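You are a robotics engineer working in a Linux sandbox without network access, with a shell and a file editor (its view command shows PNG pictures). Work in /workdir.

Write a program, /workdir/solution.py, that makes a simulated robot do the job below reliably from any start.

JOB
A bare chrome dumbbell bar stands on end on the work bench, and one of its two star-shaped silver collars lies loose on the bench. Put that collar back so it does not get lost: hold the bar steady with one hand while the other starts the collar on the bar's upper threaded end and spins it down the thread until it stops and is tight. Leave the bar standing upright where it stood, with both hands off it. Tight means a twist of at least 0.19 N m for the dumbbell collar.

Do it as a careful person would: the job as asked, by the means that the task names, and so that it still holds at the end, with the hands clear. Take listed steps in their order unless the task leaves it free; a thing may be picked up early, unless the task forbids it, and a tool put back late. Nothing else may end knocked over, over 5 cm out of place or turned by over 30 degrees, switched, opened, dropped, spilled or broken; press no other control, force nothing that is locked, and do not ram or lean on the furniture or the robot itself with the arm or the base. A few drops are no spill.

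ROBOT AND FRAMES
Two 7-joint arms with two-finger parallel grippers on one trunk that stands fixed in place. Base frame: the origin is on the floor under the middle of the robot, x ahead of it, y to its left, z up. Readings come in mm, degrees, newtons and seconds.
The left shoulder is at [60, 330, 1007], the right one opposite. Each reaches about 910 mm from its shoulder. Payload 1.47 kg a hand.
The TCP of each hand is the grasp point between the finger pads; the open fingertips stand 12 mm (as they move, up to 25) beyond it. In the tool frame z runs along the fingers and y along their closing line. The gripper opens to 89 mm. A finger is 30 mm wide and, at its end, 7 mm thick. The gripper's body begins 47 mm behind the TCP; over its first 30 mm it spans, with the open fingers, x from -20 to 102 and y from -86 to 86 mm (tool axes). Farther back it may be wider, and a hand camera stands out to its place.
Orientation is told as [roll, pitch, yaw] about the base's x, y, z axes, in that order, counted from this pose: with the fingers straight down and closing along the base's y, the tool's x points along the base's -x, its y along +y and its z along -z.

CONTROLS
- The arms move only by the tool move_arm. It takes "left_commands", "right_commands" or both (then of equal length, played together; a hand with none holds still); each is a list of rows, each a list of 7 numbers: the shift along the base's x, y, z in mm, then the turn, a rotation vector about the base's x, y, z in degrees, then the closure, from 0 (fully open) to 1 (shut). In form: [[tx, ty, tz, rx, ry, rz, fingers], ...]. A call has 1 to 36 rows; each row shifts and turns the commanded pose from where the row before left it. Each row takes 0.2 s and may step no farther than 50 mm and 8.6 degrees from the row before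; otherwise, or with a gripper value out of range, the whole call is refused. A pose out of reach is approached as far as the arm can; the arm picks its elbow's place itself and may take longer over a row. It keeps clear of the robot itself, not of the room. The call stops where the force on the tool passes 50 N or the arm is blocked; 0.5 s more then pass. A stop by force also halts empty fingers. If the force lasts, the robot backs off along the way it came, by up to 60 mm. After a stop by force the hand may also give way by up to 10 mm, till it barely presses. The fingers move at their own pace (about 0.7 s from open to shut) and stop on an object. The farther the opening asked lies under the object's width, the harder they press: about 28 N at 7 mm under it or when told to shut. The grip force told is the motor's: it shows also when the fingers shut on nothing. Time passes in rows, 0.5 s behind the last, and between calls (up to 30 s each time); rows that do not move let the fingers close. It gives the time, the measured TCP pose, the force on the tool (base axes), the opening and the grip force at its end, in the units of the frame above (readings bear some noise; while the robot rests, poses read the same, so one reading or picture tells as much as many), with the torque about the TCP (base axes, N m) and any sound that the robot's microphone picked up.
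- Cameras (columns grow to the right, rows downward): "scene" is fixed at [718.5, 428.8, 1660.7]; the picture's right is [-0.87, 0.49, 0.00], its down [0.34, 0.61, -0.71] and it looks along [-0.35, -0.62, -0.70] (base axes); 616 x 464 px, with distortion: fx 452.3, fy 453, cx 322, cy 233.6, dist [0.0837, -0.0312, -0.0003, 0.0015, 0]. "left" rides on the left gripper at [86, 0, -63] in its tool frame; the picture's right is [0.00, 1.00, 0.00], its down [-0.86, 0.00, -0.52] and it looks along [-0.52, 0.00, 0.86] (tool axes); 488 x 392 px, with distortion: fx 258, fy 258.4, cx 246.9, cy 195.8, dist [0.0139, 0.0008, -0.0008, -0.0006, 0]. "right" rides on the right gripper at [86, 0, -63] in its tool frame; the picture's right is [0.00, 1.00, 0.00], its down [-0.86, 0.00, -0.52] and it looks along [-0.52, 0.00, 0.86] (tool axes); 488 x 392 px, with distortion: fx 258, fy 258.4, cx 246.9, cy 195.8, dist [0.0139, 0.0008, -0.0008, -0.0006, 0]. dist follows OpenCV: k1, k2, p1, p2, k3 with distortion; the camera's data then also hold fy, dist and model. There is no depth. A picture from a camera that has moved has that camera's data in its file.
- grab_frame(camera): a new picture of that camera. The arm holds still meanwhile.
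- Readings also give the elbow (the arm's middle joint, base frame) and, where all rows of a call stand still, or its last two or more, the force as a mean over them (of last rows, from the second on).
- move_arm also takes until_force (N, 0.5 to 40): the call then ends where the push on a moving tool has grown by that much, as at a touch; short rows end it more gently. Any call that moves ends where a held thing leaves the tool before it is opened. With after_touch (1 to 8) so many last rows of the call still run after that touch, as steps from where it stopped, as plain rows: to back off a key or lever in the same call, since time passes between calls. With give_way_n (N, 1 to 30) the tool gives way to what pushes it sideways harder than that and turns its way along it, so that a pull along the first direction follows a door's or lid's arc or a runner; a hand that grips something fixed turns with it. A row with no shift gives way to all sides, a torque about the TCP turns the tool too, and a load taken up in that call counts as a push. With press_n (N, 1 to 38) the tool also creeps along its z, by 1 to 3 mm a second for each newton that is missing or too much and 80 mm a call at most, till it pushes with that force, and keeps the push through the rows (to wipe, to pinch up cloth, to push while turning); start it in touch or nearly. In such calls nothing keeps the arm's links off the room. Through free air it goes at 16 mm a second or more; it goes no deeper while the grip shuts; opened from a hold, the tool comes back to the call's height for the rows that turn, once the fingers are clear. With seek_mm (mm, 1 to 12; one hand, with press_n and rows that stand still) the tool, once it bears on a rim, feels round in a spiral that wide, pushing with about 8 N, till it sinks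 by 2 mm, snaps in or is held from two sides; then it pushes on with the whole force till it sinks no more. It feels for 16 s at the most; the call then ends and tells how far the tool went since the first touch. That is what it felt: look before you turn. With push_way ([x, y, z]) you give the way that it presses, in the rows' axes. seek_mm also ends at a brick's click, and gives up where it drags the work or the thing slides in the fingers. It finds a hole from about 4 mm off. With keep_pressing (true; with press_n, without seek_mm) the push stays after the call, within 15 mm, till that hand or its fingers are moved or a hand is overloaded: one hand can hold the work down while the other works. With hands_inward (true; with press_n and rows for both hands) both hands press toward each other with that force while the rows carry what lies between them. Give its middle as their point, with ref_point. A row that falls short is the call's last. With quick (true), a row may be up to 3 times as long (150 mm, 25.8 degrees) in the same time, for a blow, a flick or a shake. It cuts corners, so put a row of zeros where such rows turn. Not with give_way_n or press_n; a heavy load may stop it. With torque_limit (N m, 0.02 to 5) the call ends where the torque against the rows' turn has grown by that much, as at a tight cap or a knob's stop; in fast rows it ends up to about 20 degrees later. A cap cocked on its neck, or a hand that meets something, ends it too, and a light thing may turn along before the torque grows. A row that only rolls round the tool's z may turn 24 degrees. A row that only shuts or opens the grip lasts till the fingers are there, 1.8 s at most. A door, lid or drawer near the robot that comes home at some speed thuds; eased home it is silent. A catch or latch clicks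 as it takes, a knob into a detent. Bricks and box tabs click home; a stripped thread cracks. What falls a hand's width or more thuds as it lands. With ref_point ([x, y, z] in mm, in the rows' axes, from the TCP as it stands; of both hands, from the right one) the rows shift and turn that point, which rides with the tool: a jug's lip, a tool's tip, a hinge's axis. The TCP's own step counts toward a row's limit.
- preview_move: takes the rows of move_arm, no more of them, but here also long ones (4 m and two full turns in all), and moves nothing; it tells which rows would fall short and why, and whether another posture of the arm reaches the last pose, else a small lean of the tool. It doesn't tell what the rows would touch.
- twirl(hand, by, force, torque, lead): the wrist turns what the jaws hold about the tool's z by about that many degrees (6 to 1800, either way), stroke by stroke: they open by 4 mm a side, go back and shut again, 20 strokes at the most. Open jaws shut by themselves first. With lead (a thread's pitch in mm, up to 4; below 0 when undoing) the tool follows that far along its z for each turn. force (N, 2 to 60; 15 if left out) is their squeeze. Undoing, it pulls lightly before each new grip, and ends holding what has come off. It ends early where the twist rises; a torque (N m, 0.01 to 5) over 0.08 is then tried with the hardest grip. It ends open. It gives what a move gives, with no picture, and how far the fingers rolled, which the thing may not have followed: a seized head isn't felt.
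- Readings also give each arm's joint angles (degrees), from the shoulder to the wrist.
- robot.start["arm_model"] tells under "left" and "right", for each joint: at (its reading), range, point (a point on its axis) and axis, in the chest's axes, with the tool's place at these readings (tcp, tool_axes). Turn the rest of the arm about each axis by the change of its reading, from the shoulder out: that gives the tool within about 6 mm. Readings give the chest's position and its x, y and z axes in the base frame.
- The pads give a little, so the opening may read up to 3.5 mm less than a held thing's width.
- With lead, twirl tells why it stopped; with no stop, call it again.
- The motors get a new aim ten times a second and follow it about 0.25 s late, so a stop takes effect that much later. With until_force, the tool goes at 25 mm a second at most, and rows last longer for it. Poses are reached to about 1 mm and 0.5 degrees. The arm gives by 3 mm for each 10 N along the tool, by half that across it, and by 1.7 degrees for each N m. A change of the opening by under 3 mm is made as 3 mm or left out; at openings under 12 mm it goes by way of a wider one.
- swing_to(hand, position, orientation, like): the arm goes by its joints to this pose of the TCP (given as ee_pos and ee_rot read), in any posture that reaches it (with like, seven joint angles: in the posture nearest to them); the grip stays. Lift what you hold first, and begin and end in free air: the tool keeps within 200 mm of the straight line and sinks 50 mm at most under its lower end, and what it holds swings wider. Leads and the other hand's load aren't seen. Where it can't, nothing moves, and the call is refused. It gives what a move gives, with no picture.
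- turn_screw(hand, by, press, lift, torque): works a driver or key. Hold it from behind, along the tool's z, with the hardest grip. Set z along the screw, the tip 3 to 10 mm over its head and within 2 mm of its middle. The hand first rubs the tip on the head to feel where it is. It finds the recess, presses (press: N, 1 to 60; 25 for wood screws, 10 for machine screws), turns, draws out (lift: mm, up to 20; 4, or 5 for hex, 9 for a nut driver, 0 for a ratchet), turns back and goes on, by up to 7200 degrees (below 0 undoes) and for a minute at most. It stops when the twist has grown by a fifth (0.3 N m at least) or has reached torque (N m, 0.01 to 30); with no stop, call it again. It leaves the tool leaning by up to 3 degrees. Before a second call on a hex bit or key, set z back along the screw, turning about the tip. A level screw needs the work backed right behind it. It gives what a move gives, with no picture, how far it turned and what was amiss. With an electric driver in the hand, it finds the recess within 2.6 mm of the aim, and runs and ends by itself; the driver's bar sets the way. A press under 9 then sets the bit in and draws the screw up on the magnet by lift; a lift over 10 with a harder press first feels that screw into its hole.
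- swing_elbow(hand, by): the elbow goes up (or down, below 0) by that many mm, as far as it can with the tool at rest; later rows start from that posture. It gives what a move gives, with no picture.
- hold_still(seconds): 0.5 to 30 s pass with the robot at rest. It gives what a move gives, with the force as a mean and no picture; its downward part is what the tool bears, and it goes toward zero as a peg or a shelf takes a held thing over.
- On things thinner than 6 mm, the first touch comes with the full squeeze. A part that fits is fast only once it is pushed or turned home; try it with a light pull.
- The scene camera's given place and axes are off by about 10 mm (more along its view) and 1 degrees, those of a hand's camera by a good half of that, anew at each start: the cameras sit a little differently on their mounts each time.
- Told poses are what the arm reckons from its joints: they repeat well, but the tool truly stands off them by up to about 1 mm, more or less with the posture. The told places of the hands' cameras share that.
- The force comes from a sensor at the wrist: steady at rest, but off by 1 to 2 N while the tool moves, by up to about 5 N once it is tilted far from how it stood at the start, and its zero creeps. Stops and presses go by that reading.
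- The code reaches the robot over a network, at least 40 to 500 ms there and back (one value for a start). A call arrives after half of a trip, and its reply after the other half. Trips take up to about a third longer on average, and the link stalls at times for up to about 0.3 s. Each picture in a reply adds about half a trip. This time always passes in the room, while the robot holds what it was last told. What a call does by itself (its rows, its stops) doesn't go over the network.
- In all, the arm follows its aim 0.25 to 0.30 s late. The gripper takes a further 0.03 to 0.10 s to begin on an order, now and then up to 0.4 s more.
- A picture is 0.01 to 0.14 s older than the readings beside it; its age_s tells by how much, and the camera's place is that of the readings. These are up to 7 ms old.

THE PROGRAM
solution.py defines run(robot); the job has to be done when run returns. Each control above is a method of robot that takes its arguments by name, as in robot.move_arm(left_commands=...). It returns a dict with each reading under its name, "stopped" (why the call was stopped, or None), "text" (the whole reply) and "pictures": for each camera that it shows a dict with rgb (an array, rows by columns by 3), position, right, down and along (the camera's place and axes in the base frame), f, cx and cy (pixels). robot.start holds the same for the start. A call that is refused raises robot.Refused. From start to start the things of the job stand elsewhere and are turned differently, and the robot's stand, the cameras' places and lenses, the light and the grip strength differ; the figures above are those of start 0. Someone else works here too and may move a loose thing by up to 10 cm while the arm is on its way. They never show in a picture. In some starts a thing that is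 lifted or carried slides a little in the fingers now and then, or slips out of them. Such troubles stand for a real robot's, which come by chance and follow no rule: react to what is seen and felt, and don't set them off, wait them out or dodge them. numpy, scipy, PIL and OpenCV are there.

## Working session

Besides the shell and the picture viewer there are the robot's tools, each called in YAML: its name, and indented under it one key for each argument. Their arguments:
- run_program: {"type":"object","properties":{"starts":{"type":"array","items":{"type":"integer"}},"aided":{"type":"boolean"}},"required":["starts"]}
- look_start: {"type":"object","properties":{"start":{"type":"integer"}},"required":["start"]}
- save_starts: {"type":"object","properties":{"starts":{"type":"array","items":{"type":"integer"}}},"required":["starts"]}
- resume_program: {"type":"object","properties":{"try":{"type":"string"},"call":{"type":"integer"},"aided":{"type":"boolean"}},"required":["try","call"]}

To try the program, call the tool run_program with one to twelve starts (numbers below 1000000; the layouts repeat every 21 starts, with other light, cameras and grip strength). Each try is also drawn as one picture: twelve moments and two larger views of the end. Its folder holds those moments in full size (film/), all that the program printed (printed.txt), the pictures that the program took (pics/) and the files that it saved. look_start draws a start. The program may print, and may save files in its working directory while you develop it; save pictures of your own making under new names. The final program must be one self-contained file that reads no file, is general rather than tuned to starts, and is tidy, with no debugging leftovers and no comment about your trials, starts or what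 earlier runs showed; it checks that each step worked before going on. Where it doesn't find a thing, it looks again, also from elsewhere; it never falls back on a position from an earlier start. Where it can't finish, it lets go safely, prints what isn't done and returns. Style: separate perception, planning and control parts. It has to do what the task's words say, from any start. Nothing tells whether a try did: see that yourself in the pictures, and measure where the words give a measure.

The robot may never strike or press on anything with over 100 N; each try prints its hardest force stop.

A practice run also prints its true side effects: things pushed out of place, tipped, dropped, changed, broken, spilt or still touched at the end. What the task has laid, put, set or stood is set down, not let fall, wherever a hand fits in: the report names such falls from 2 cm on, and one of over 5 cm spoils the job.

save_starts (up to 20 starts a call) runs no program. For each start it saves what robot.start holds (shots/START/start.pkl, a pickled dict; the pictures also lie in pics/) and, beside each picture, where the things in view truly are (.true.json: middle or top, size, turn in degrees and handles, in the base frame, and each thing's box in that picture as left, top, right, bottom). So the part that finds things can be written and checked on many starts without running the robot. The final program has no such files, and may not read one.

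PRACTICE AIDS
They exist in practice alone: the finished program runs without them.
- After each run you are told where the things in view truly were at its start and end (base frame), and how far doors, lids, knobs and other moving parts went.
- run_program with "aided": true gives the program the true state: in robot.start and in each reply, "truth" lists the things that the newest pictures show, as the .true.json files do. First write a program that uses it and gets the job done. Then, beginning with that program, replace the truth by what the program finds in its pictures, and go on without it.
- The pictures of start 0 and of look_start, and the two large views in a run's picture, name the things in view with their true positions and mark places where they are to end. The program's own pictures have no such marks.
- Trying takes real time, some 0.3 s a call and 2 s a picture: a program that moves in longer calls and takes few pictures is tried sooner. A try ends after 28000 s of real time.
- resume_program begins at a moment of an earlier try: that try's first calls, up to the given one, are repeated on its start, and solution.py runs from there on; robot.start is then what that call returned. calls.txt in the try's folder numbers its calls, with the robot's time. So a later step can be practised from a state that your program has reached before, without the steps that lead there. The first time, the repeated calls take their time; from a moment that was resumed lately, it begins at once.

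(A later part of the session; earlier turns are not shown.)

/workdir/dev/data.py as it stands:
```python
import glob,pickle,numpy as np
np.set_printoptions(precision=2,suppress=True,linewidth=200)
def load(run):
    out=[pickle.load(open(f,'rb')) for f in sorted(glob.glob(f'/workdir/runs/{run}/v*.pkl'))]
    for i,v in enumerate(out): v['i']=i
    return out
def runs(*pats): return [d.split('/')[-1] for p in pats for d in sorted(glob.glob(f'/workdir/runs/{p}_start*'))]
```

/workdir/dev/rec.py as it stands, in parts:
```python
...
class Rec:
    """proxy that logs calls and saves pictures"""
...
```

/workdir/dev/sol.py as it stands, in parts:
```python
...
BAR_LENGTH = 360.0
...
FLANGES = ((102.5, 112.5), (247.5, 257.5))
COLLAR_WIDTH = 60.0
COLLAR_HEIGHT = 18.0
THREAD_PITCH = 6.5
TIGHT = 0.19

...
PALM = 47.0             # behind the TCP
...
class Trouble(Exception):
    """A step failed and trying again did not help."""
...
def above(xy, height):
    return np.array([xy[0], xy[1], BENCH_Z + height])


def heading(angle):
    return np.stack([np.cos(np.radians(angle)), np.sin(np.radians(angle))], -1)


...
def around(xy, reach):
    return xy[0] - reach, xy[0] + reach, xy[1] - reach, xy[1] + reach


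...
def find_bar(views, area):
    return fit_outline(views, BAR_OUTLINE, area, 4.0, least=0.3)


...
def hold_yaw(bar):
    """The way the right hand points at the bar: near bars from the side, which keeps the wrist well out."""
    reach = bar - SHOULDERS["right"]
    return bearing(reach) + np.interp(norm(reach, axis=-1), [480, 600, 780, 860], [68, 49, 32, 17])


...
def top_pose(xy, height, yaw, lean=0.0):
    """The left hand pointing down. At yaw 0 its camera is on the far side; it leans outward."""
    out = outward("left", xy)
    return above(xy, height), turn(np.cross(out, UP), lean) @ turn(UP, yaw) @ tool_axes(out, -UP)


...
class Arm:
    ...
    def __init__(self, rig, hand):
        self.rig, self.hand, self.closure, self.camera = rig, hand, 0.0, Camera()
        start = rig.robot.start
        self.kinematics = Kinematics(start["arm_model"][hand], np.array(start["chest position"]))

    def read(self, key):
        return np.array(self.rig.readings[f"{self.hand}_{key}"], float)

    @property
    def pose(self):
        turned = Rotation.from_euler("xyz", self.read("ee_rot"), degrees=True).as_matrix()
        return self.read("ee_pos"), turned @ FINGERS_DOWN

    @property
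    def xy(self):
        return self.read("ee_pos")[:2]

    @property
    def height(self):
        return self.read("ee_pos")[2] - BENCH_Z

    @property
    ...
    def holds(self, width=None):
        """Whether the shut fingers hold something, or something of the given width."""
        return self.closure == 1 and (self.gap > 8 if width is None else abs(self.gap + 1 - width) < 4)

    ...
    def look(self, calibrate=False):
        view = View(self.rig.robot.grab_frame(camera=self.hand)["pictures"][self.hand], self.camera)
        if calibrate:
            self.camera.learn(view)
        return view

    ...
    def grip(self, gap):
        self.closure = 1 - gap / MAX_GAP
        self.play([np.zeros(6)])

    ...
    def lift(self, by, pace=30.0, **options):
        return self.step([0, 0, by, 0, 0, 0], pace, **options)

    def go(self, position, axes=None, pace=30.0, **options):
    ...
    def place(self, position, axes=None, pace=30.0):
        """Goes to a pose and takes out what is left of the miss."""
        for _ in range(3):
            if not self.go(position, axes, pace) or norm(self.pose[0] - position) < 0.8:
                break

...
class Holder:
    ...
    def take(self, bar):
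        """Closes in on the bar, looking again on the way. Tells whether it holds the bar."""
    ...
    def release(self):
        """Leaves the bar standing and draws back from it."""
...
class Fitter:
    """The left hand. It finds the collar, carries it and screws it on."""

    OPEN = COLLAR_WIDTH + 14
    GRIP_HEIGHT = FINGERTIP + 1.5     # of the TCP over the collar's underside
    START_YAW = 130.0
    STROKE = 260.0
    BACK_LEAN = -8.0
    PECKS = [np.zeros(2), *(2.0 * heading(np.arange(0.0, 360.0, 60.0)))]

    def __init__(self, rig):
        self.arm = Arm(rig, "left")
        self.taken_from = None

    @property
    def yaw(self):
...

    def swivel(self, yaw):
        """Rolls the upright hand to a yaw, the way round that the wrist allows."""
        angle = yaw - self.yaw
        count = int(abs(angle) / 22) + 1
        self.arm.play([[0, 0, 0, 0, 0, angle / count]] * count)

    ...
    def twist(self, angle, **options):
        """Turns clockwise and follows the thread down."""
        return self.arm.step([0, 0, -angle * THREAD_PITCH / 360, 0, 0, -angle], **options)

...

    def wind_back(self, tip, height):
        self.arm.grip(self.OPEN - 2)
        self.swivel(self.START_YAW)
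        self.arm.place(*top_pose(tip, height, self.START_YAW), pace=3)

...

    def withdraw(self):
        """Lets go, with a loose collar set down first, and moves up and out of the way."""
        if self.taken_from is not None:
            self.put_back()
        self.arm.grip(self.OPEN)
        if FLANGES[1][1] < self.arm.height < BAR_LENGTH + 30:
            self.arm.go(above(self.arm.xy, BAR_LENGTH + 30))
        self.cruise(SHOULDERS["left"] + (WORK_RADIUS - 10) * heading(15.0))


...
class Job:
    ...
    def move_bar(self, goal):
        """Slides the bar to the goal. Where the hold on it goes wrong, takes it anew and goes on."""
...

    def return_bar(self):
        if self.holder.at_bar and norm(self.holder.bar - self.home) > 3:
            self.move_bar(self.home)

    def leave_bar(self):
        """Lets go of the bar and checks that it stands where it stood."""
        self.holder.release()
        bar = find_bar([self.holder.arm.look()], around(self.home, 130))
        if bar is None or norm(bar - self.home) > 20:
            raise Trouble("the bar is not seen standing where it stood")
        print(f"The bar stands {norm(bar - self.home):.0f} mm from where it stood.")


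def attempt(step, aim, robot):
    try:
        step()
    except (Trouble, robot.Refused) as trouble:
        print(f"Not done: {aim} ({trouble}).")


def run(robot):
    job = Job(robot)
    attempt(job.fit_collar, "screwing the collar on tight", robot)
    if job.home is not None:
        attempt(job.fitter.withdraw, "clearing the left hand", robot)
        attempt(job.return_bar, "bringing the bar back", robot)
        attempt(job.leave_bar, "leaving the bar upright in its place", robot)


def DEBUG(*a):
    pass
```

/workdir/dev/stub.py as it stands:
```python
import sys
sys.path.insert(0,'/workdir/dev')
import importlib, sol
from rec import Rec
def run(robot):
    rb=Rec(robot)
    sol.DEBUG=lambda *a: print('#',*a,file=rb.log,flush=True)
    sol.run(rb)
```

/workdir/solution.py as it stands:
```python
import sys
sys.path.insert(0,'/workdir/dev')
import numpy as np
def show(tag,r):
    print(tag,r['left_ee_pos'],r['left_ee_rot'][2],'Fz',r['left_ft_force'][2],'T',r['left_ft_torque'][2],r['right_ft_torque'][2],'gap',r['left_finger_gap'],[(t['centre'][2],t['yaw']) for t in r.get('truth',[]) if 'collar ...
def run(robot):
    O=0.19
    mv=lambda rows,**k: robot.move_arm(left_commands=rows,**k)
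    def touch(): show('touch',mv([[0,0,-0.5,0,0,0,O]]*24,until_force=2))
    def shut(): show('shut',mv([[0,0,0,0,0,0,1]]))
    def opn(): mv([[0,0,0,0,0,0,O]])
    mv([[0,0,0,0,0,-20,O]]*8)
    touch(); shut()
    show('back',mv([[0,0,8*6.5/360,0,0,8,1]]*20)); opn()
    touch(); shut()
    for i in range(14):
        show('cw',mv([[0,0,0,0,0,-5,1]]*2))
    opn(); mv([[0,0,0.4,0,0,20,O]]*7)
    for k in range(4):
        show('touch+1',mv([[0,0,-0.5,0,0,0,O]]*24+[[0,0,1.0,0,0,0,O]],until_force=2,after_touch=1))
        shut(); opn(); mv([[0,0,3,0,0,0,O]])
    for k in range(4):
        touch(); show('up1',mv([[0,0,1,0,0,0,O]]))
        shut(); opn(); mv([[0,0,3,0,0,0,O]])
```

resume_program:
  try: "031_start110"
  call: 215
  aided: true

```text
start 110: the program ran to its end; ended at 610 s after 59 calls; force stops 0; side effects: dumbbell low was pushed out of place; dumbbell low is still touched; picture: runs/034_start110/film.png
truly, at the start (base frame, mm): lower dumbbell middle [610.0, -227.0, 940.0], turned -135.0 degrees
truly, at the end (base frame, mm): lower dumbbell middle [615.0, 196.0, 940.0], turned -120.0 degrees; dumbbell collar middle [615.0, 196.0, 1051.0], turned 76.0 degrees; dumbbell collar middle [615.0, 196.0, 830.0], turned -120.0 degrees; backup disc case lid middle [880.0, 160.0, 770.0], turned to -0.0 degrees (shut 0.0, open 170.0); backup disc case middle [886.0, 160.0, 764.0], turned -90.0 degrees; mix disc case lid middle [882.0, 340.0, 770.0], turned to -0.0 degrees (shut 0.0, open 170.0); mix disc middle [880.0, 340.0, 765.0], turned -90.0 degrees; mix disc case middle [888.0, 340.0, 764.0], turned -90.0 degrees
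truly, parts that move: backup disc case lid turns from 0 (shut) to 170 (open) degrees: -0 at the start, -0 to -0 on the way, -0 at the end; mix disc case lid turns from 0 (shut) to 170 (open) degrees: -0 at the start, -0 to -0 on the way, -0 at the end
 [615.3, 196.6, 1072.9] -112.9 Fz -0.1 T 0.14 -0.21 gap 59.6 [(1053.0, 164.0)] 
cw [615.4, 196.5, 1072.9] -122.8 Fz 0.1 T 0.2 -0.14 gap 59.6 [(1053.0, 154.0)] 
cw [615.5, 196.6, 1072.9] -133.2 Fz 0.0 T 0.18 -0.16 gap 59.6 [(1053.0, 144.0)] 
cw [615.7, 196.4, 1072.9] -143.0 Fz 0.5 T 0.15 -0.15 gap 59.6 [(1053.0, 134.0)] 
cw [615.5, 196.8, 1072.9] -152.9 Fz 0.0 T 0.17 -0.21 gap 59.6 [(1052.0, 124.0)] 
cw [615.7, 196.5, 1072.9] -163.2 Fz 0.9 T 0.21 -0.23 gap 59.6 [(1052.0, 114.0)] 
cw [615.4, 196.6, 1072.9] -173.1 Fz 0.1 T 0.17 -0.2 gap 59.6 [(1052.0, 105.0)] 
cw [615.2, 197.0, 1072.9] 177.0 Fz 0.2 T 0.13 -0.14 gap 59.6 [(1052.0, 95.0)] 
cw [615.5, 196.8, 1072.9] 166.7 Fz -0.1 T 0.1 -0.17 gap 59.6 [(1052.0, 85.0)] 
cw [615.2, 197.0, 1072.9] 156.8 Fz 0.3 T 0.17 -0.17 gap 59.6 [(1051.0, 75.0)] 
touch+1 [615.9, 197.0, 1073.9] -63.3 Fz -0.1 T 0.04 0.0 gap 72.0 [(1051.0, 75.0)] 
shut [615.6, 196.5, 1074.2] -63.4 Fz -0.1 T 0.08 -0.13 gap 60.0 [(1051.0, 75.0)] 
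touch+1 [615.8, 196.6, 1074.0] -63.4 Fz 0.1 T 0.04 -0.06 gap 72.0 [(1051.0, 75.0)] 
shut [615.5, 196.3, 1074.2] -63.4 Fz 0.0 T 0.04 0.0 gap 59.6 [(1051.0, 75.0)] 
touch+1 [615.6, 196.8, 1074.0] -63.4 Fz 0.0 T 0.04 -0.04 gap 72.0 [(1051.0, 75.0)] 
shut [615.3, 196.8, 1074.1] -63.4 Fz 0.5 T 0.08 -0.12 gap 59.6 [(1051.0, 75.0)] 
touch+1 [615.5, 196.8, 1073.8] -63.4 Fz -0.1 T 0.04 0.01 gap 72.0 [(1051.0, 75.0)] 
shut [615.3, 196.8, 1074.0] -63.5 Fz 0.3 T 0.06 -0.15 gap 59.6 [(1051.0, 75.0)] 
touch [616.1, 196.8, 1072.9] -63.5 Fz 0.8 T 0.05 0.03 gap 72.0 [(1051.0, 75.0)] stopped in row 13 (l
up1 [616.1, 196.8, 1073.9] -63.5 Fz 0.1 T 0.05 0.05 gap 72.0 [(1051.0, 75.0)] 
shut [615.3, 196.2, 1074.2] -63.5 Fz 0.4 T 0.09 0.03 gap 59.6 [(1051.0, 75.0)] 
touch [615.8, 197.2, 1072.8] -63.5 Fz 0.9 T 0.05 0.04 gap 72.0 [(1051.0, 75.0)] stopped in row 13 (l
up1 [615.9, 197.3, 1074.0] -63.5 Fz 0.0 T 0.03 -0.05 gap 72.0 [(1051.0, 75.0)] 
shut [615.3, 196.8, 1074.2] -63.6 Fz 0.0 T 0.05 -0.03 gap 59.6 [(1051.0, 75.0)] 
touch [616.1, 196.6, 1073.0] -63.6 Fz 0.3 T 0.04 0.0 gap 72.0 [(1051.0, 75.0)] stopped in row 13 (l
up1 [615.9, 196.7, 1073.9] -63.6 Fz 0.0 T 0.03 0.08 gap 72.0 [(1051.0, 75.0)] 
shut [615.5, 196.4, 1074.0] -63.6 Fz 0.3 T 0.08 -0.1 gap 59.6 [(1051.0, 75.0)] 
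touch [615.7, 196.7, 1072.7] -63.6 Fz 0.6 T 0.04 0.07 gap 72.0 [(1051.0, 75.0)] stopped in row 12 (l
up1 [615.6, 196.6, 1073.8] -63.6 Fz 0.0 T 0.04 -0.02 gap 72.0 [(1051.0, 75.0)] 
shut [615.4, 196.4, 1073.9] -63.4 Fz 0.0 T 0.0 0.09 gap 59.6 [(1051.0, 76.0)]
```

```bash
cd /workdir/dev; python - <<'E'
s=open('sol.py').read()
a=s.index('    def wind_back(self, tip, height):'); b=s.index('    def withdraw(self):')
new='''    def grip_anew(self, tip, height, angle):
        """Opens, rolls back and grips the collar with the TCP at about `height`, for a turn by `angle`.

        Low on the thread, the tip rises up to the palm, whose rubbing would pass for tightness.
        There the palm feels for the tip and rises by just what the turn will take.
        """
        clear = self.PALM_ON_TIP + 3
        for lower in (0, 3, 6):
            self.arm.grip(self.OPEN - 2)
            self.swivel(self.START_YAW)
            self.arm.place(*top_pose(tip, max(height - lower, clear), self.START_YAW), pace=3)
            if height - lower - angle * LEAD < clear:
                self.arm.go(above(tip, self.PALM_ON_TIP - 4), pace=0.5, until_force=2)
                self.arm.lift(angle * LEAD + 0.5 / (1 + lower))
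            self.arm.grip(0)
            if self.arm.holds(COLLAR_WIDTH):
                return
        raise Trouble("the fingers missed the collar on the thread")

    def spin_down(self):
        """Spins the started collar down to its stop, stroke by stroke, and tightens it.

        The last strokes are short ones, as only the fingertips reach that far down.
        Gives the way that the collar went and the torque that it holds.
        """
        tip, start = self.arm.xy, BAR_LENGTH + self.GRIP_HEIGHT - 1
        depth = self.advance
        while depth < BAR_LENGTH - FLANGES[1][1]:
            angle = np.clip((start - depth + 9 - self.PALM_ON_TIP) / LEAD, *self.STROKES)
            self.grip_anew(tip, start - depth, angle)
            free = self.twist(angle, torque_limit=0.17)
            depth += self.advance
            DEBUG("stroke", round(depth, 1), round(angle), free, self.arm.height)
            if not free:
                torque = self.tighten(tip, start - depth)
                if torque > TIGHT:
                    return depth, torque
                depth += self.advance
        raise Trouble("the collar does not come to a stop")

    def tighten(self, tip, height):
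        """Turns on in small steps to well past tight. Gives the greatest torque that lasted."""
        step, aims = 4, [1.6 * TIGHT] * 4 + [1.25 * TIGHT] * 5
        self.arm.grip(self.OPEN - 2)
        slack, most = self.arm.torque(), 0.0
        self.grip_anew(tip, height, step * len(aims))
        for aim in aims:
            self.twist(step)
            most = max(most, self.arm.torque() - slack)
            DEBUG("torque", round(most, 2))
            if most > aim:
                break
        return most

'''
s=s[:a]+new+s[b:]
def rep(a,b):
    global s
    assert s.count(a)==1,(s.count(a),a)
    s=s.replace(a,b)
rep('THREAD_PITCH = 6.5\n','LEAD = 6.5 / 360        # of the thread, per degree\n')
rep('-angle * THREAD_PITCH / 360, 0, 0, -angle]','-angle * LEAD, 0, 0, -angle]')
rep('    STROKE = 260.0\n','    STROKES = (50.0, 260.0)           # the shortest and the longest\n    PALM_ON_TIP = BAR_LENGTH - PALM\n')
rep('''    def swivel(self, yaw):''','''    @property
    def advance(self):
        """How far the present stroke has taken the collar down the thread."""
        return (self.START_YAW - self.yaw) * LEAD

    def swivel(self, yaw):''')
assert 'THREAD_PITCH' not in s
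open('sol.py','w').write(s)
E
grep -n "def shut\|\.shut()" sol.py; cp stub.py ../solution.py
```

```text
666:    def shut(self):
674:        self.shut()
688:        self.shut()
```

run_program:
  starts: [110,21,22,23,24,25,27,28]
  aided: true

```text
start 110: the program ran to its end; ended at 640 s after 302 calls; force stops 0; side effects: none; picture: runs/035_start110/film.png
truly, at the start (base frame, mm): lower dumbbell middle [610.0, -227.0, 940.0], turned -135.0 degrees
truly, at the end (base frame, mm): lower dumbbell middle [610.0, -228.0, 940.0], turned -130.0 degrees; dumbbell collar middle [610.0, -228.0, 1050.0], turned -20.0 degrees; dumbbell collar middle [610.0, -228.0, 830.0], turned -130.0 degrees
truly, parts that move: backup disc case lid turns from 0 (shut) to 170 (open) degrees: -0 at the start, -0 to -0 on the way, -0 at the end; mix disc case lid turns from 0 (shut) to 170 (open) degrees: -0 at the start, -0 to -0 on the way, -0 at the end; kitchen scale tare button slides from 0 (shut) to 2 (open) mm: -0 at the start, -0 to -0 on the way, -0 at the end
The collar went 78 mm down the thread and holds against 0.30 N m.
The bar stands 4 mm from where it stood.

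start 21: the program ran to its end; ended at 624 s after 313 calls; force stops 0; side effects: none; picture: runs/035_start21/film.png
truly, at the start (base frame, mm): lower dumbbell middle [540.0, -277.0, 940.0], turned -178.0 degrees
truly, at the end (base frame, mm): lower dumbbell middle [539.0, -273.0, 940.0], turned 178.0 degrees; dumbbell collar middle [539.0, -273.0, 1050.0], turned -83.0 degrees; dumbbell collar middle [539.0, -273.0, 830.0], turned 178.0 degrees
truly, parts that move: backup disc case lid turns from 0 (shut) to 170 (open) degrees: -0 at the start, -0 to -0 on the way, -0 at the end; mix disc case lid turns from 0 (shut) to 170 (open) degrees: -0 at the start, -0 to -0 on the way, -0 at the end; kitchen scale tare button slides from 0 (shut) to 2 (open) mm: -0 at the start, -0 to -0 on the way, -0 at the end
The collar went 79 mm down the thread and holds against 0.37 N m.
The bar stands 3 mm from where it stood.

start 22: the program ran to its end; ended at 651 s after 310 calls; force stops 0; side effects: none; picture: runs/035_start22/film.png
truly, at the start (base frame, mm): lower dumbbell middle [883.0, -73.0, 940.0], turned 0.0 degrees
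truly, at the end (base frame, mm): lower dumbbell middle [880.0, -69.0, 940.0], turned -12.0 degrees; dumbbell collar middle [880.0, -69.0, 1050.0], turned -72.0 degrees; dumbbell collar middle [880.0, -69.0, 830.0], turned -12.0 degrees; duster middle [894.0, -235.0, 761.0], its own corners [[783.0, -355.0, 761.0], [999.0, -349.0, 763.0], [996.0, -131.0, 764.0], [781.0, -135.0, 762.0]], 100% lying open; rubber stamp middle [1000.0, 50.0, 799.0], turned -90.0 degrees; desk fan vanes middle [1143.0, -120.0, 1025.0], turned to -0.0 degrees (shut 0.0, open 180.0); rechargeable cell middle [879.0, -461.0, 767.0], turned -55.0 degrees; desk fan speed dial middle [1115.0, -120.0, 807.0], turned to 0.0 degrees (shut 0.0, open 120.0); rechargeable cell middle [950.0, -433.0, 767.0], turned 12.0 degrees; backup disc case lid middle [830.0, 210.0, 770.0], turned to -0.0 degrees (shut 0.0, open 170.0); backup disc case middle [836.0, 210.0, 764.0], turned -90.0 degrees; desk fan middle [1185.0, -120.0, 959.0], turned -90.0 degrees
truly, parts that move: desk fan vanes turns from 0 (shut) to 180 (open) degrees: -0 at the start, -0 to -0 on the way, -0 at the end; desk fan speed dial turns from 0 (shut) to 120 (open) degrees: 0 at the start, 0 to 0 on the way, 0 at the end; backup disc case lid turns from 0 (shut) to 170 (open) degrees: -0 at the start, -0 to -0 on the way, -0 at the end; spray bottle trigger turns from 0 (shut) to 20 (open) degrees: -0 at the start, -0 to -0 on the way, -0 at the end; mix disc case lid turns from 0 (shut) to 170 (open) degrees: -0 at the start, -0 to -0 on the way, -0 at the end; kitchen scale tare button slides from 0 (shut) to 2 (open) mm: -0 at the start, -0 to -0 on the way, -0 at the end
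The collar went 78 mm down the thread and holds against 0.35 N m.
The bar stands 6 mm from where it stood.

start 23: the program ran to its end; ended at 955 s after 492 calls; force stops 0; side effects: none; picture: runs/035_start23/film.png
truly, at the start (base frame, mm): lower dumbbell middle [716.0, -126.0, 940.0], turned 161.0 degrees
truly, at the end (base frame, mm): lower dumbbell middle [716.0, -124.0, 940.0], turned 161.0 degrees; dumbbell collar middle [716.0, -124.0, 1050.0], turned -49.0 degrees; dumbbell collar middle [716.0, -124.0, 830.0], turned 161.0 degrees; duster middle [944.0, -335.0, 761.0], its own corners [[833.0, -455.0, 761.0], [1049.0, -449.0, 763.0], [1046.0, -231.0, 764.0], [831.0, -235.0, 762.0]], 100% lying open
truly, parts that move: backup disc case lid turns from 0 (shut) to 170 (open) degrees: -0 at the start, -0 to -0 on the way, -0 at the end; mix disc case lid turns from 0 (shut) to 170 (open) degrees: -0 at the start, -0 to -0 on the way, -0 at the end; kitchen scale tare button slides from 0 (shut) to 2 (open) mm: -0 at the start, -0 to -0 on the way, -0 at the end
The collar went 78 mm down the thread and holds against 0.25 N m.
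The bar stands 1 mm from where it stood.

start 24: the program ran to its end; ended at 1493 s after 779 calls; force stops 0; side effects: none; picture: runs/035_start24/film.png
truly, at the start (base frame, mm): lower dumbbell middle [555.0, -6.0, 940.0], turned 88.0 degrees
truly, at the end (base frame, mm): lower dumbbell middle [555.0, -4.0, 940.0], turned 92.0 degrees; dumbbell collar middle [555.0, -4.0, 1050.0], turned 153.0 degrees; dumbbell collar middle [555.0, -4.0, 830.0], turned 92.0 degrees; duster middle [894.0, -285.0, 761.0], its own corners [[783.0, -405.0, 761.0], [999.0, -399.0, 763.0], [996.0, -181.0, 764.0], [781.0, -185.0, 762.0]], 100% lying open
truly, parts that move: backup disc case lid turns from 0 (shut) to 170 (open) degrees: -0 at the start, -0 to -0 on the way, -0 at the end; mix disc case lid turns from 0 (shut) to 170 (open) degrees: -0 at the start, -0 to -0 on the way, -0 at the end; kitchen scale tare button slides from 0 (shut) to 2 (open) mm: -0 at the start, -0 to -0 on the way, -0 at the end
The collar went 78 mm down the thread and holds against 0.31 N m.
The bar stands 1 mm from where it stood.

start 25: the program ran to its end; ended at 596 s after 297 calls; force stops 0; side effects: none; picture: runs/035_start25/film.png
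truly, at the start (base frame, mm): lower dumbbell middle [714.0, -224.0, 940.0], turned 57.0 degrees
truly, at the end (base frame, mm): lower dumbbell middle [710.0, -223.0, 940.0], turned 55.0 degrees; dumbbell collar middle [710.0, -223.0, 1050.0], turned -46.0 degrees; dumbbell collar middle [710.0, -223.0, 830.0], turned 55.0 degrees; duster middle [894.0, -285.0, 761.0], its own corners [[783.0, -405.0, 761.0], [999.0, -399.0, 763.0], [996.0, -181.0, 764.0], [781.0, -185.0, 762.0]], 100% lying open; rechargeable cell middle [879.0, -511.0, 767.0], turned -55.0 degrees; mug middle [850.0, -640.0, 807.0], turned -90.0 degrees; rechargeable cell middle [950.0, -483.0, 767.0], turned 12.0 degrees; coiled white lead connector middle [945.0, -565.0, 764.0], turned 180.0 degrees
truly, parts that move: desk fan vanes turns from 0 (shut) to 180 (open) degrees: -0 at the start, -0 to -0 on the way, -0 at the end; desk fan speed dial turns from 0 (shut) to 120 (open) degrees: 0 at the start, 0 to 0 on the way, 0 at the end; backup disc case lid turns from 0 (shut) to 170 (open) degrees: -0 at the start, -0 to -0 on the way, -0 at the end; mix disc case lid turns from 0 (shut) to 170 (open) degrees: -0 at the start, -0 to -0 on the way, -0 at the end; kitchen scale tare button slides from 0 (shut) to 2 (open) mm: -0 at the start, -0 to -0 on the way, -0 at the end
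The collar went 78 mm down the thread and holds against 0.33 N m.
The bar stands 4 mm from where it stood.

start 27: the program ran to its end; ended at 761 s after 405 calls; force stops 0; side effects: none; picture: runs/035_start27/film.png
truly, at the start (base frame, mm): lower dumbbell middle [551.0, -168.0, 940.0], turned -119.0 degrees
truly, at the end (base frame, mm): lower dumbbell middle [551.0, -166.0, 940.0], turned -116.0 degrees; dumbbell collar middle [551.0, -166.0, 1050.0], turned -71.0 degrees; dumbbell collar middle [551.0, -166.0, 830.0], turned -116.0 degrees; duster middle [894.0, -285.0, 761.0], its own corners [[783.0, -405.0, 761.0], [999.0, -399.0, 763.0], [996.0, -181.0, 764.0], [781.0, -185.0, 762.0]], 100% lying open
truly, parts that move: backup disc case lid turns from 0 (shut) to 170 (open) degrees: -0 at the start, -0 to -0 on the way, -0 at the end; mix disc case lid turns from 0 (shut) to 170 (open) degrees: -0 at the start, -0 to -0 on the way, -0 at the end; kitchen scale tare button slides from 0 (shut) to 2 (open) mm: -0 at the start, -0 to -0 on the way, -0 at the end
The collar went 79 mm down the thread and holds against 0.36 N m.
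The bar stands 2 mm from where it stood.

start 28: the program ran to its end; ended at 535 s after 285 calls; force stops 0; side effects: none; picture: runs/035_start28/film.png
truly, at the start (base frame, mm): lower dumbbell middle [885.0, -76.0, 940.0], turned -142.0 degrees
truly, at the end (base frame, mm): lower dumbbell middle [881.0, -76.0, 940.0], turned -145.0 degrees; dumbbell collar middle [881.0, -76.0, 1050.0], turned -71.0 degrees; dumbbell collar middle [881.0, -76.0, 830.0], turned -145.0 degrees; duster middle [844.0, -235.0, 761.0], its own corners [[733.0, -355.0, 761.0], [949.0, -349.0, 763.0], [946.0, -131.0, 764.0], [731.0, -135.0, 762.0]], 100% lying open; desk fan vanes middle [1093.0, -120.0, 1025.0], turned to -0.0 degrees (shut 0.0, open 180.0); rubber stamp middle [950.0, 50.0, 799.0], turned -90.0 degrees; desk fan speed dial middle [1065.0, -120.0, 807.0], turned to 0.0 degrees (shut 0.0, open 120.0); rechargeable cell middle [900.0, -433.0, 767.0], turned 12.0 degrees; rechargeable cell middle [829.0, -461.0, 767.0], turned -55.0 degrees; desk fan middle [1135.0, -120.0, 959.0], turned -90.0 degrees; backup disc case lid middle [780.0, 210.0, 770.0], turned to -0.0 degrees (shut 0.0, open 170.0); backup disc middle [778.0, 210.0, 765.0], turned -90.0 degrees; backup disc case middle [786.0, 210.0, 764.0], turned -90.0 degrees; coiled white lead connector middle [895.0, -515.0, 764.0], turned 180.0 degrees; ink pad middle [965.0, 180.0, 768.0], turned -90.0 degrees
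truly, parts that move: desk fan vanes turns from 0 (shut) to 180 (open) degrees: -0 at the start, -0 to -0 on the way, -0 at the end; desk fan speed dial turns from 0 (shut) to 120 (open) degrees: 0 at the start, 0 to 0 on the way, 0 at the end; backup disc case lid turns from 0 (shut) to 170 (open) degrees: -0 at the start, -0 to -0 on the way, -0 at the end; spray bottle trigger turns from 0 (shut) to 20 (open) degrees: -0 at the start, -0 to -0 on the way, -0 at the end; mix disc case lid turns from 0 (shut) to 170 (open) degrees: -0 at the start, -0 to -0 on the way, -0 at the end; kitchen scale tare button slides from 0 (shut) to 2 (open) mm: -0 at the start, -0 to -0 on the way, -0 at the end
The collar went 78 mm down the thread and holds against 0.29 N m.
The bar stands 5 mm from where it stood.
```

```bash
cd /workdir/dev; python sm.py 035; for r in ../runs/035*; do echo $r; grep -A300 "# stroke 6[0-9]" $r/log.txt | grep -E "^# stroke|gap=(59|60|2).*" | grep -E "^# stroke|move_ 1 .* l p" | sed -E 's/.*p=\[.*, (1[0-9.]+)\] F=\[.*, (.*)\] T=\[.*, (.*)\] gap=([0-9.]+).*/\1:\4/; s/# stroke/\n/' | awk '{printf "%s ",substr($0,1,22)}' | cut -c1-420; echo; done
```

```text
035_start110 rounds 2 slides 2 tilt 2 zmax 940 load 9.8-13.7 drag 1.8 J3 -26..29 | tip pull10 .17 .22 .23 .3
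035_start21 rounds 2 slides 2 tilt 2 zmax 940 load 9.4-14.0 drag 2.1 J3 -31..32 | tip pull14 .19 .21 .23 .23 .37
035_start22 rounds 2 slides 2 tilt 1 zmax 940 load 10.4-13.8 drag 1.9 J3 -36..29 | tip pull11 .15 .21 .21 .21 .21 .21 .36
035_start23 rounds 8 slides 4 tilt 2 zmax 940 load 10.6-12.1 drag 1.4 J3 -36..24 | slip@44>25mm/0 slip@41>71mm/0 tip slip@143>10mm/0 slip@148>2mm/0 slip@400>4mm/0 tip pull11 .19 .19 .23 .23 .25
035_start24 rounds 15 slides 9 tilt 2 zmax 940 load 9.2-13.6 drag 2.0 J3 -61..27 | tip slip@134>2mm/0 slip@365>47mm/180 tip slip@141>9mm/0 slip@135>1mm/0 slip@165>1mm/1 slip@353>24mm/0 tip slip@323>23mm/0 tip slip@151>3mm/1 pull11 .21 .28 .28 .31
035_start25 rounds 2 slides 2 tilt 1 zmax 940 load 10.0-13.4 drag 1.8 J3 -17..32 | tip pull11 .14 .22 .29 .29 .33
035_start27 rounds 4 slides 4 tilt 1 zmax 940 load 9.3-14.5 drag 1.7 J3 -22..40 | tip slip@400>26mm/0 tip pull12 .2 .23 .23 .26 .36
035_start28 rounds 1 slides 2 tilt 2 zmax 940 load 9.7-14.6 drag 2.9 J3 -27..33 | tip pull11 .11 .13 .23 .23 .29
../runs/035_start110
  62.8 260 True 318.400 1078.2:59.6   67.5 260 True 313.5 1078.4:60.0   72.2 260 True 313.799 1078.1:59.6   76.9 260 True 313.5 1074.2:59.6   77.7 50 False 313.400 1073.9:59.6 1073.9:59.6 1073.8:59.6 1073.8:59.6 1073.7:59.6 

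../runs/035_start21
  62.8 260 True 318.400 1078.6:59.7   67.5 260 True 313.700 1078.3:59.7   72.2 260 True 313.700 1078.5:60.1   76.9 260 True 314.0 1074.4:59.7   77.8 50 True 313.5 1074.6:59.7   78.7 50 True 313.7000 1074.5:60.1   78.8 50 False 314.5 1074.3:59.7 1074.2:59.7 1074.2:59.7 1074.1:59.7 1074.0:59.7 1074.0:59.7 

../runs/035_start22
  62.8 260 True 318.200 1078.7:59.7   67.5 260 True 314.200 1079.2:59.7   72.2 260 True 314.5 1079.1:60.0   76.9 260 True 314.200 1075.8:59.7   77.8 50 False 315.0 1074.5:59.7 1074.4:59.7 1074.3:59.7 1074.3:59.7 1074.6:59.7 1074.6:59.7 1074.5:59.7 1074.5:59.7 

../runs/035_start23
  62.8 260 True 318.700 1079.2:59.5   67.5 260 True 314.700 1079.2:60.0   72.2 260 True 314.599 1079.4:60.0   76.9 260 True 314.700 1075.1:59.5   77.8 50 False 314.099 1074.7:59.5 1074.7:59.5 1074.7:59.5 1074.7:59.5 1074.7:59.5 1074.6:59.5 

../runs/035_start24
  62.8 260 True 318.200 1078.9:60.0   67.5 260 True 314.299 1079.1:59.7   72.2 260 True 314.200 1079.3:60.0   76.9 260 True 314.900 1075.2:60.0   77.8 50 False 314.200 1074.8:59.7 1074.8:59.7 1074.7:59.7 1074.7:59.7 1074.7:59.7 

../runs/035_start25
  62.8 260 True 317.599 1077.7:60.1   67.5 260 True 313.099 1077.7:59.6   72.2 260 True 313.200 1078.3:60.1   76.9 260 True 313.599 1073.9:60.1   77.8 50 False 313.200 1073.9:59.6 1073.9:59.6 1073.8:59.6 1073.7:59.6 1073.6:59.6 1073.6:59.6 

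../runs/035_start27
  62.8 260 True 319.099 1078.9:60.1   67.5 260 True 314.400 1078.8:60.1   72.2 260 True 314.400 1078.4:59.5   76.9 260 True 313.900 1074.7:60.1   77.8 50 True 313.5999 1074.9:60.1   78.6 50 False 314.200 1074.8:60.1 1074.7:60.1 1074.6:60.1 1074.6:60.1 1074.5:60.1 1074.4:60.1 

../runs/035_start28
  62.8 260 True 318.200 1079.2:60.0   67.5 260 True 314.5 1078.9:59.6   72.2 260 True 314.400 1078.7:60.0   76.9 260 True 314.0 1074.6:60.0   77.8 50 False 313.700 1074.5:59.6 1074.4:59.6 1074.4:59.6 1074.3:59.6 1074.2:59.6 1074.2:59.6 
```

```bash
cd /workdir/dev; cp sol.py sol035.py; cat > stub_faults.py <<'E'
import sys
sys.path.insert(0,'/workdir/dev')
import importlib, sol, numpy as np
from rec import Rec
def once(obj,name,wrap,n=1):
    f=getattr(obj,name); c=[0]
    def g(*a,**k):
        c[0]+=1
        if c[0]<=n:
            print('FAULT',name,c[0]); sol.DEBUG('FAULT',name,c[0])
            return wrap(f,c[0],*a,**k)
        return f(*a,**k)
    setattr(obj,name,g)
def boom(*a): raise sol.Trouble('test')
def run(robot):
    importlib.reload(sol)
    rb=Rec(robot)
    sol.DEBUG=lambda *a: print('#',*a,file=rb.log,flush=True)
    once(sol,'find_star',lambda f,i,*a:None)
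    once(sol.Holder,'take',lambda f,i,s,bar:f(s,bar+[-50,70]))
    once(sol.Holder,'grasp',lambda f,i,s,bar:f(s,bar-70*sol.heading(sol.hold_yaw(bar))))
    once(sol.Holder,'glide',lambda f,i,s,g:(f(s,(s.bar+g)/2),boom()))
    once(sol.Fitter,'pick_up',lambda f,i,s,c:f(s,c+[[0,25],[15,-10],[-40,60]][i-1]),3)
    off=np.random.default_rng().uniform(0,360)
    once(sol.Fitter,'measure_tip',lambda f,i,s,b:f(s,b)+3.5*sol.heading(off))
    sol.run(rb)
E
cp stub_faults.py ../solution.py
```

```text
(no output)
```

run_program:
  starts: [25,28,30,31]
  aided: true

```text
start 25: the program ran to its end; ended at 735 s after 401 calls; force stops 0; side effects: none; picture: runs/036_start25/film.png
truly, at the start (base frame, mm): lower dumbbell middle [714.0, -224.0, 940.0], turned 57.0 degrees
truly, at the end (base frame, mm): lower dumbbell middle [711.0, -224.0, 940.0], turned 52.0 degrees; dumbbell collar middle [711.0, -224.0, 1050.0], turned -127.0 degrees; dumbbell collar middle [711.0, -224.0, 830.0], turned 52.0 degrees; duster middle [894.0, -285.0, 761.0], its own corners [[783.0, -405.0, 761.0], [999.0, -399.0, 763.0], [996.0, -181.0, 764.0], [781.0, -185.0, 762.0]], 100% lying open; rechargeable cell middle [879.0, -511.0, 767.0], turned -55.0 degrees; mug middle [850.0, -640.0, 807.0], turned -90.0 degrees; rechargeable cell middle [950.0, -483.0, 767.0], turned 12.0 degrees; coiled white lead connector middle [945.0, -565.0, 764.0], turned 180.0 degrees
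truly, parts that move: desk fan vanes turns from 0 (shut) to 180 (open) degrees: -0 at the start, -0 to -0 on the way, -0 at the end; desk fan speed dial turns from 0 (shut) to 120 (open) degrees: 0 at the start, 0 to 0 on the way, 0 at the end; backup disc case lid turns from 0 (shut) to 170 (open) degrees: -0 at the start, -0 to -0 on the way, -0 at the end; mix disc case lid turns from 0 (shut) to 170 (open) degrees: -0 at the start, -0 to -0 on the way, -0 at the end; kitchen scale tare button slides from 0 (shut) to 2 (open) mm: -0 at the start, -0 to -0 on the way, -0 at the end
FAULT find_star 1
FAULT take 1
FAULT grasp 1
FAULT glide 1
Taking the bar anew: test.
FAULT measure_tip 1
FAULT pick_up 1
FAULT pick_up 2
FAULT pick_up 3
The collar went 79 mm down the thread and holds against 0.29 N m.
The bar stands 4 mm from where it stood.

start 28: the program ran to its end; ended at 1001 s after 628 calls; force stops 0; side effects: none; picture: runs/036_start28/film.png
truly, at the start (base frame, mm): lower dumbbell middle [885.0, -76.0, 940.0], turned -142.0 degrees
truly, at the end (base frame, mm): lower dumbbell middle [879.0, -73.0, 940.0], turned -147.0 degrees; dumbbell collar middle [879.0, -73.0, 1050.0], turned -78.0 degrees; dumbbell collar middle [879.0, -73.0, 830.0], turned -147.0 degrees; duster middle [844.0, -235.0, 761.0], its own corners [[733.0, -355.0, 761.0], [949.0, -349.0, 763.0], [946.0, -131.0, 764.0], [731.0, -135.0, 762.0]], 100% lying open; rubber stamp middle [950.0, 50.0, 799.0], turned -90.0 degrees; desk fan vanes middle [1093.0, -120.0, 1025.0], turned to -0.0 degrees (shut 0.0, open 180.0); desk fan speed dial middle [1065.0, -120.0, 807.0], turned to 0.0 degrees (shut 0.0, open 120.0); rechargeable cell middle [900.0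, -433.0, 767.0], turned 12.0 degrees; rechargeable cell middle [829.0, -461.0, 767.0], turned -55.0 degrees; desk fan middle [1135.0, -120.0, 959.0], turned -90.0 degrees; backup disc case lid middle [780.0, 210.0, 770.0], turned to -0.0 degrees (shut 0.0, open 170.0); backup disc middle [778.0, 210.0, 765.0], turned -90.0 degrees; backup disc case middle [786.0, 210.0, 764.0], turned -90.0 degrees; coiled white lead connector middle [895.0, -515.0, 764.0], turned 180.0 degrees; ink pad middle [965.0, 180.0, 768.0], turned -90.0 degrees
truly, parts that move: desk fan vanes turns from 0 (shut) to 180 (open) degrees: -0 at the start, -0 to -0 on the way, -0 at the end; desk fan speed dial turns from 0 (shut) to 120 (open) degrees: 0 at the start, 0 to 0 on the way, 0 at the end; backup disc case lid turns from 0 (shut) to 170 (open) degrees: -0 at the start, -0 to -0 on the way, -0 at the end; spray bottle trigger turns from 0 (shut) to 20 (open) degrees: -0 at the start, -0 to -0 on the way, -0 at the end; mix disc case lid turns from 0 (shut) to 170 (open) degrees: -0 at the start, -0 to -0 on the way, -0 at the end; kitchen scale tare button slides from 0 (shut) to 2 (open) mm: -0 at the start, -0 to -0 on the way, -0 at the end
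FAULT find_star 1
FAULT take 1
FAULT grasp 1
FAULT glide 1
Taking the bar anew: test.
FAULT measure_tip 1
FAULT pick_up 1
FAULT pick_up 2
FAULT pick_up 3
The collar went 78 mm down the thread and holds against 0.26 N m.
The bar stands 7 mm from where it stood.

start 30: the program ran to its end; ended at 1181 s after 681 calls; force stops 0; side effects: none; picture: runs/036_start30/film.png
truly, at the start (base frame, mm): lower dumbbell middle [912.0, -58.0, 940.0], turned -11.0 degrees
truly, at the end (base frame, mm): lower dumbbell middle [909.0, -59.0, 940.0], turned -10.0 degrees; dumbbell collar middle [909.0, -59.0, 1050.0], turned -144.0 degrees; dumbbell collar middle [909.0, -59.0, 830.0], turned -10.0 degrees; duster middle [944.0, -285.0, 761.0], its own corners [[833.0, -405.0, 761.0], [1049.0, -399.0, 763.0], [1046.0, -181.0, 764.0], [831.0, -185.0, 762.0]], 100% lying open; rubber stamp middle [1050.0, 0.0, 799.0], turned -90.0 degrees; backup disc case lid middle [880.0, 160.0, 770.0], turned to -0.0 degrees (shut 0.0, open 170.0); backup disc case middle [886.0, 160.0, 764.0], turned -90.0 degrees; desk fan vanes middle [1193.0, -170.0, 1025.0], turned to -0.0 degrees (shut 0.0, open 180.0); desk fan speed dial middle [1165.0, -170.0, 807.0], turned to 0.0 degrees (shut 0.0, open 120.0); ink pad middle [1065.0, 130.0, 768.0], turned -90.0 degrees; rechargeable cell middle [929.0, -511.0, 767.0], turned -55.0 degrees
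truly, parts that move: backup disc case lid turns from 0 (shut) to 170 (open) degrees: -0 at the start, -0 to -0 on the way, -0 at the end; desk fan vanes turns from 0 (shut) to 180 (open) degrees: -0 at the start, -0 to -0 on the way, -0 at the end; desk fan speed dial turns from 0 (shut) to 120 (open) degrees: 0 at the start, 0 to 0 on the way, 0 at the end; spray bottle trigger turns from 0 (shut) to 20 (open) degrees: -0 at the start, -0 to -0 on the way, -0 at the end; kitchen scale tare button slides from 0 (shut) to 2 (open) mm: -0 at the start, -0 to -0 on the way, -0 at the end; mix disc case lid turns from 0 (shut) to 170 (open) degrees: -0 at the start, -0 to -0 on the way, -0 at the end
FAULT find_star 1
FAULT take 1
FAULT grasp 1
FAULT glide 1
Taking the bar anew: test.
FAULT measure_tip 1
FAULT pick_up 1
FAULT pick_up 2
FAULT pick_up 3
The collar went 78 mm down the thread and holds against 0.31 N m.
The bar stands 4 mm from where it stood.

start 31: the program ran to its end; ended at 848 s after 417 calls; force stops 0; side effects: none; picture: runs/036_start31/film.png
truly, at the start (base frame, mm): lower dumbbell middle [691.0, -298.0, 940.0], turned -146.0 degrees
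truly, at the end (base frame, mm): lower dumbbell middle [690.0, -296.0, 940.0], turned -148.0 degrees; dumbbell collar middle [690.0, -296.0, 1050.0], turned -48.0 degrees; dumbbell collar middle [690.0, -296.0, 830.0], turned -148.0 degrees; rechargeable cell middle [929.0, -511.0, 767.0], turned -55.0 degrees; mug middle [900.0, -640.0, 807.0], turned -90.0 degrees; duster middle [944.0, -285.0, 761.0], its own corners [[833.0, -405.0, 761.0], [1049.0, -399.0, 763.0], [1046.0, -181.0, 764.0], [831.0, -185.0, 762.0]], 100% lying open
truly, parts that move: backup disc case lid turns from 0 (shut) to 170 (open) degrees: -0 at the start, -0 to -0 on the way, -0 at the end; mix disc case lid turns from 0 (shut) to 170 (open) degrees: -0 at the start, -0 to -0 on the way, -0 at the end; kitchen scale tare button slides from 0 (shut) to 2 (open) mm: -0 at the start, -0 to -0 on the way, -0 at the end
FAULT find_star 1
FAULT take 1
FAULT grasp 1
FAULT glide 1
Taking the bar anew: test.
FAULT measure_tip 1
FAULT pick_up 1
FAULT pick_up 2
FAULT pick_up 3
The collar went 78 mm down the thread and holds against 0.40 N m.
The bar stands 1 mm from where it stood.
```

```bash
cd /workdir/dev; python sm.py 036; for s in 28 30; do grep -E "^# (FAULT|touch|pull|tip|spots)|held thing|heard" ../runs/036_start$s/log.txt | cut -c1-110 | tr '\n' ';' | sed 's/STOPPED stopped in row//g; s/the commanded pose is now the//g'; echo; echo; done
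```

```text
036_start25 rounds 5 slides 3 tilt 2 zmax 940 load 10.5-12.4 drag 1.8 J3 -24..35 | tip pull7 .24 .24 .29 .3 .3
036_start28 rounds 8 slides 9 tilt 2 zmax 940 load 8.8-14.3 drag 2.8 J3 -39..30 | tip tip slip@384>14mm/0 tip slip@400>13mm/0 tip pull10 .14 .21 .26 .26 .26
036_start30 rounds 10 slides 5 tilt 1 zmax 940 load 9.7-12.4 drag 1.9 J3 -42..24 | tip pull0 pull0 pull-0 pull0 pull0 pull0 pull0 slip@66>11mm/0 tip slip@188>117mm/180 tip slip@171>102mm/1 pull11 .2 .24 .31
036_start31 rounds 5 slides 3 tilt 1 zmax 940 load 10.7-13.2 drag 1.7 J3 -23..40 | tip pull0 pull-0 pull-0 pull11 .18 .25 .25 .25 .4
# FAULT find_star 1;# FAULT take 1;# FAULT grasp 1;# spots [620. 150.] [884.3 -74.4] [538.   19.6] [620. 150.] 84.0 96.7876;# FAULT glide 1;# FAULT measure_tip 1;# tip [array([539.1,  19.8]), array([538.3,  20. ])];# FAULT pick_up 1;# spots [620. 150.] [538.2  19.5] [538.2  19.5] [620. 150.] 84.0 96.7876;# FAULT pick_up 2;# spots [624. 136.] [538.3  19.5] [532.6  11.3] [624. 136.] 76.0 95.93799;# tip [array([534.3,  10.1]), array([533.9,   9.7])];# FAULT pick_up 3;# spots [624. 136.] [532.4  11.1] [532.4  11.1] [624. 136.] 76.0 95.93799;     7 (left hand): the held thing left the tool;  ;     ['heard: thud'];# spots [584. 106.] [532.2  11. ] [532.2  11. ] [633.8 154.6] 76.0 84.0;# spots [634. 154.] [520.  -48.4] [543.4  27.9] [634. 154.] 88.0 84.7876;# tip [array([544.8,  25.7]), array([543.9,  25.1])];     7 (left hand): the held thing left the tool;  ;     ['heard: thud'];# spots [582. 122.] [542.9  28.2] [542.9  28.2] [639.6 174.7] 88.0 76.0;# spots [640. 176.] [520.4 -31.7] [553.6  45. ] [640. 176.] 96.0 76.0;# tip [array([555.6,  44.5]), array([554.8,  44. ])];# touch [ 554.7   44.1 1141.5];# pull 10.17;

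# FAULT find_star 1;# FAULT take 1;# FAULT grasp 1;# spots [718. 102.] [912.5 -59.2] [623.  240.8] [683.9 417.7] 72.0 128.0;# spots [682. 420.] [912.5 -59.2] [623.  240.8] [682. 420.] 72.0 124.0;# FAULT glide 1;# FAULT measure_tip 1;# tip [array([623.3, 239.5]), array([623.3, 239.4])];# FAULT pick_up 1;# spots [668. 428.] [623.2 239.8] [623.2 239.8] [668. 428.] 72.0 112.0;# FAULT pick_up 2;# spots [670. 428.] [623.1 239.7] [623.1 239.7] [670. 428.] 72.0 116.0;# FAULT pick_up 3;# spots [668. 428.] [623.1 239.7] [623.1 239.7] [668. 428.] 72.0 112.0;# touch [ 625.4  236.2 1142.2];# pull 0.06000000000000005;# touch [ 627.   236.1 1146.5];# pull 0.039999999999999813;# touch [ 627.   238.6 1146.4];# pull -0.04999999999999982;# touch [ 624.4  238.4 1146.6];# pull 0.020000000000000018;# touch [ 622.1  237.5 1146.6];# pull 0.0;# touch [ 624.2  234.8 1146.5];# pull 0.07000000000000006;# touch [ 625.8  234.1 1146.5];# pull 0.10000000000000009;     13 (left hand): the held thing left the tool; ;     ['heard: thud'];# spots [654. 426.] [623.5 240.8] [623.5 240.8] [654. 426.] 72.0 100.0;# tip [array([623.1, 239.8]), array([623.4, 240.2])];     6 (left hand): the held thing left the tool;  ;# spots [582. 336.] [623.4 240.8] [623.4 240.8] [654.2 413.5] 72.0 100.0;# spots [654. 412.] [647.6 183.9] [623.  240.8] [654. 412.] 72.0 100.0;# tip [array([623.1, 239. ]), array([622.8, 239. ])];# spots [672. 416.] [623.6 240.7] [623.6 240.7] [672. 416.] 72.0 116.0;     6 (left hand): the held thing left the tool;  ;# spots [670. 414.] [623.6 240.7] [623.6 240.7] [670. 414.] 72.0 116.0;# touch [ 623.   238.9 1140.6];# pull 10.75;
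```

```bash
cd /workdir/dev; python - <<'E'
s=open('sol.py').read()
a=s.index('    def return_bar(self):'); b=s.index('def attempt(')
s=s[:a]+'''    def return_bar(self):
        """Slides the bar back and lets go of it, until it is seen to stand where it stood."""
        for _ in range(3):
            if not self.holder.at_bar:
                break
            if norm(self.holder.bar - self.home) > 3:
                self.move_bar(self.home)
            self.holder.release()
            bar = find_bar([self.holder.arm.look()], around(self.home, 130))
            if bar is not None and norm(bar - self.home) < 12:
                print(f"The bar stands {norm(bar - self.home):.0f} mm from where it stood.")
                return
            self.holder.take(self.home if bar is None else bar)
        raise Trouble("the bar is not seen standing where it stood")


'''+s[b:]
old='''        attempt(job.return_bar, "bringing the bar back", robot)
        attempt(job.leave_bar, "leaving the bar upright in its place", robot)
'''
assert old in s
s=s.replace(old,'''        attempt(job.return_bar, "leaving the bar upright in its place", robot)
        attempt(job.holder.release, "clearing the right hand", robot)
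''')
open('sol.py','w').write(s)
t=open('stub_faults.py').read()
t=t[:t.index("    once(sol,'find_star'")]+'''    f=sol.Job.move_bar; c=[0]
    def mb(s,goal):
        if goal is s.home and not c[0]:
            c[0]=1; print('FAULT home'); goal=goal+[5,25]
        return f(s,goal)
    sol.Job.move_bar=mb
    sol.run(rb)
'''
open('../solution.py','w').write(t)
E
```

```text
(no output)
```

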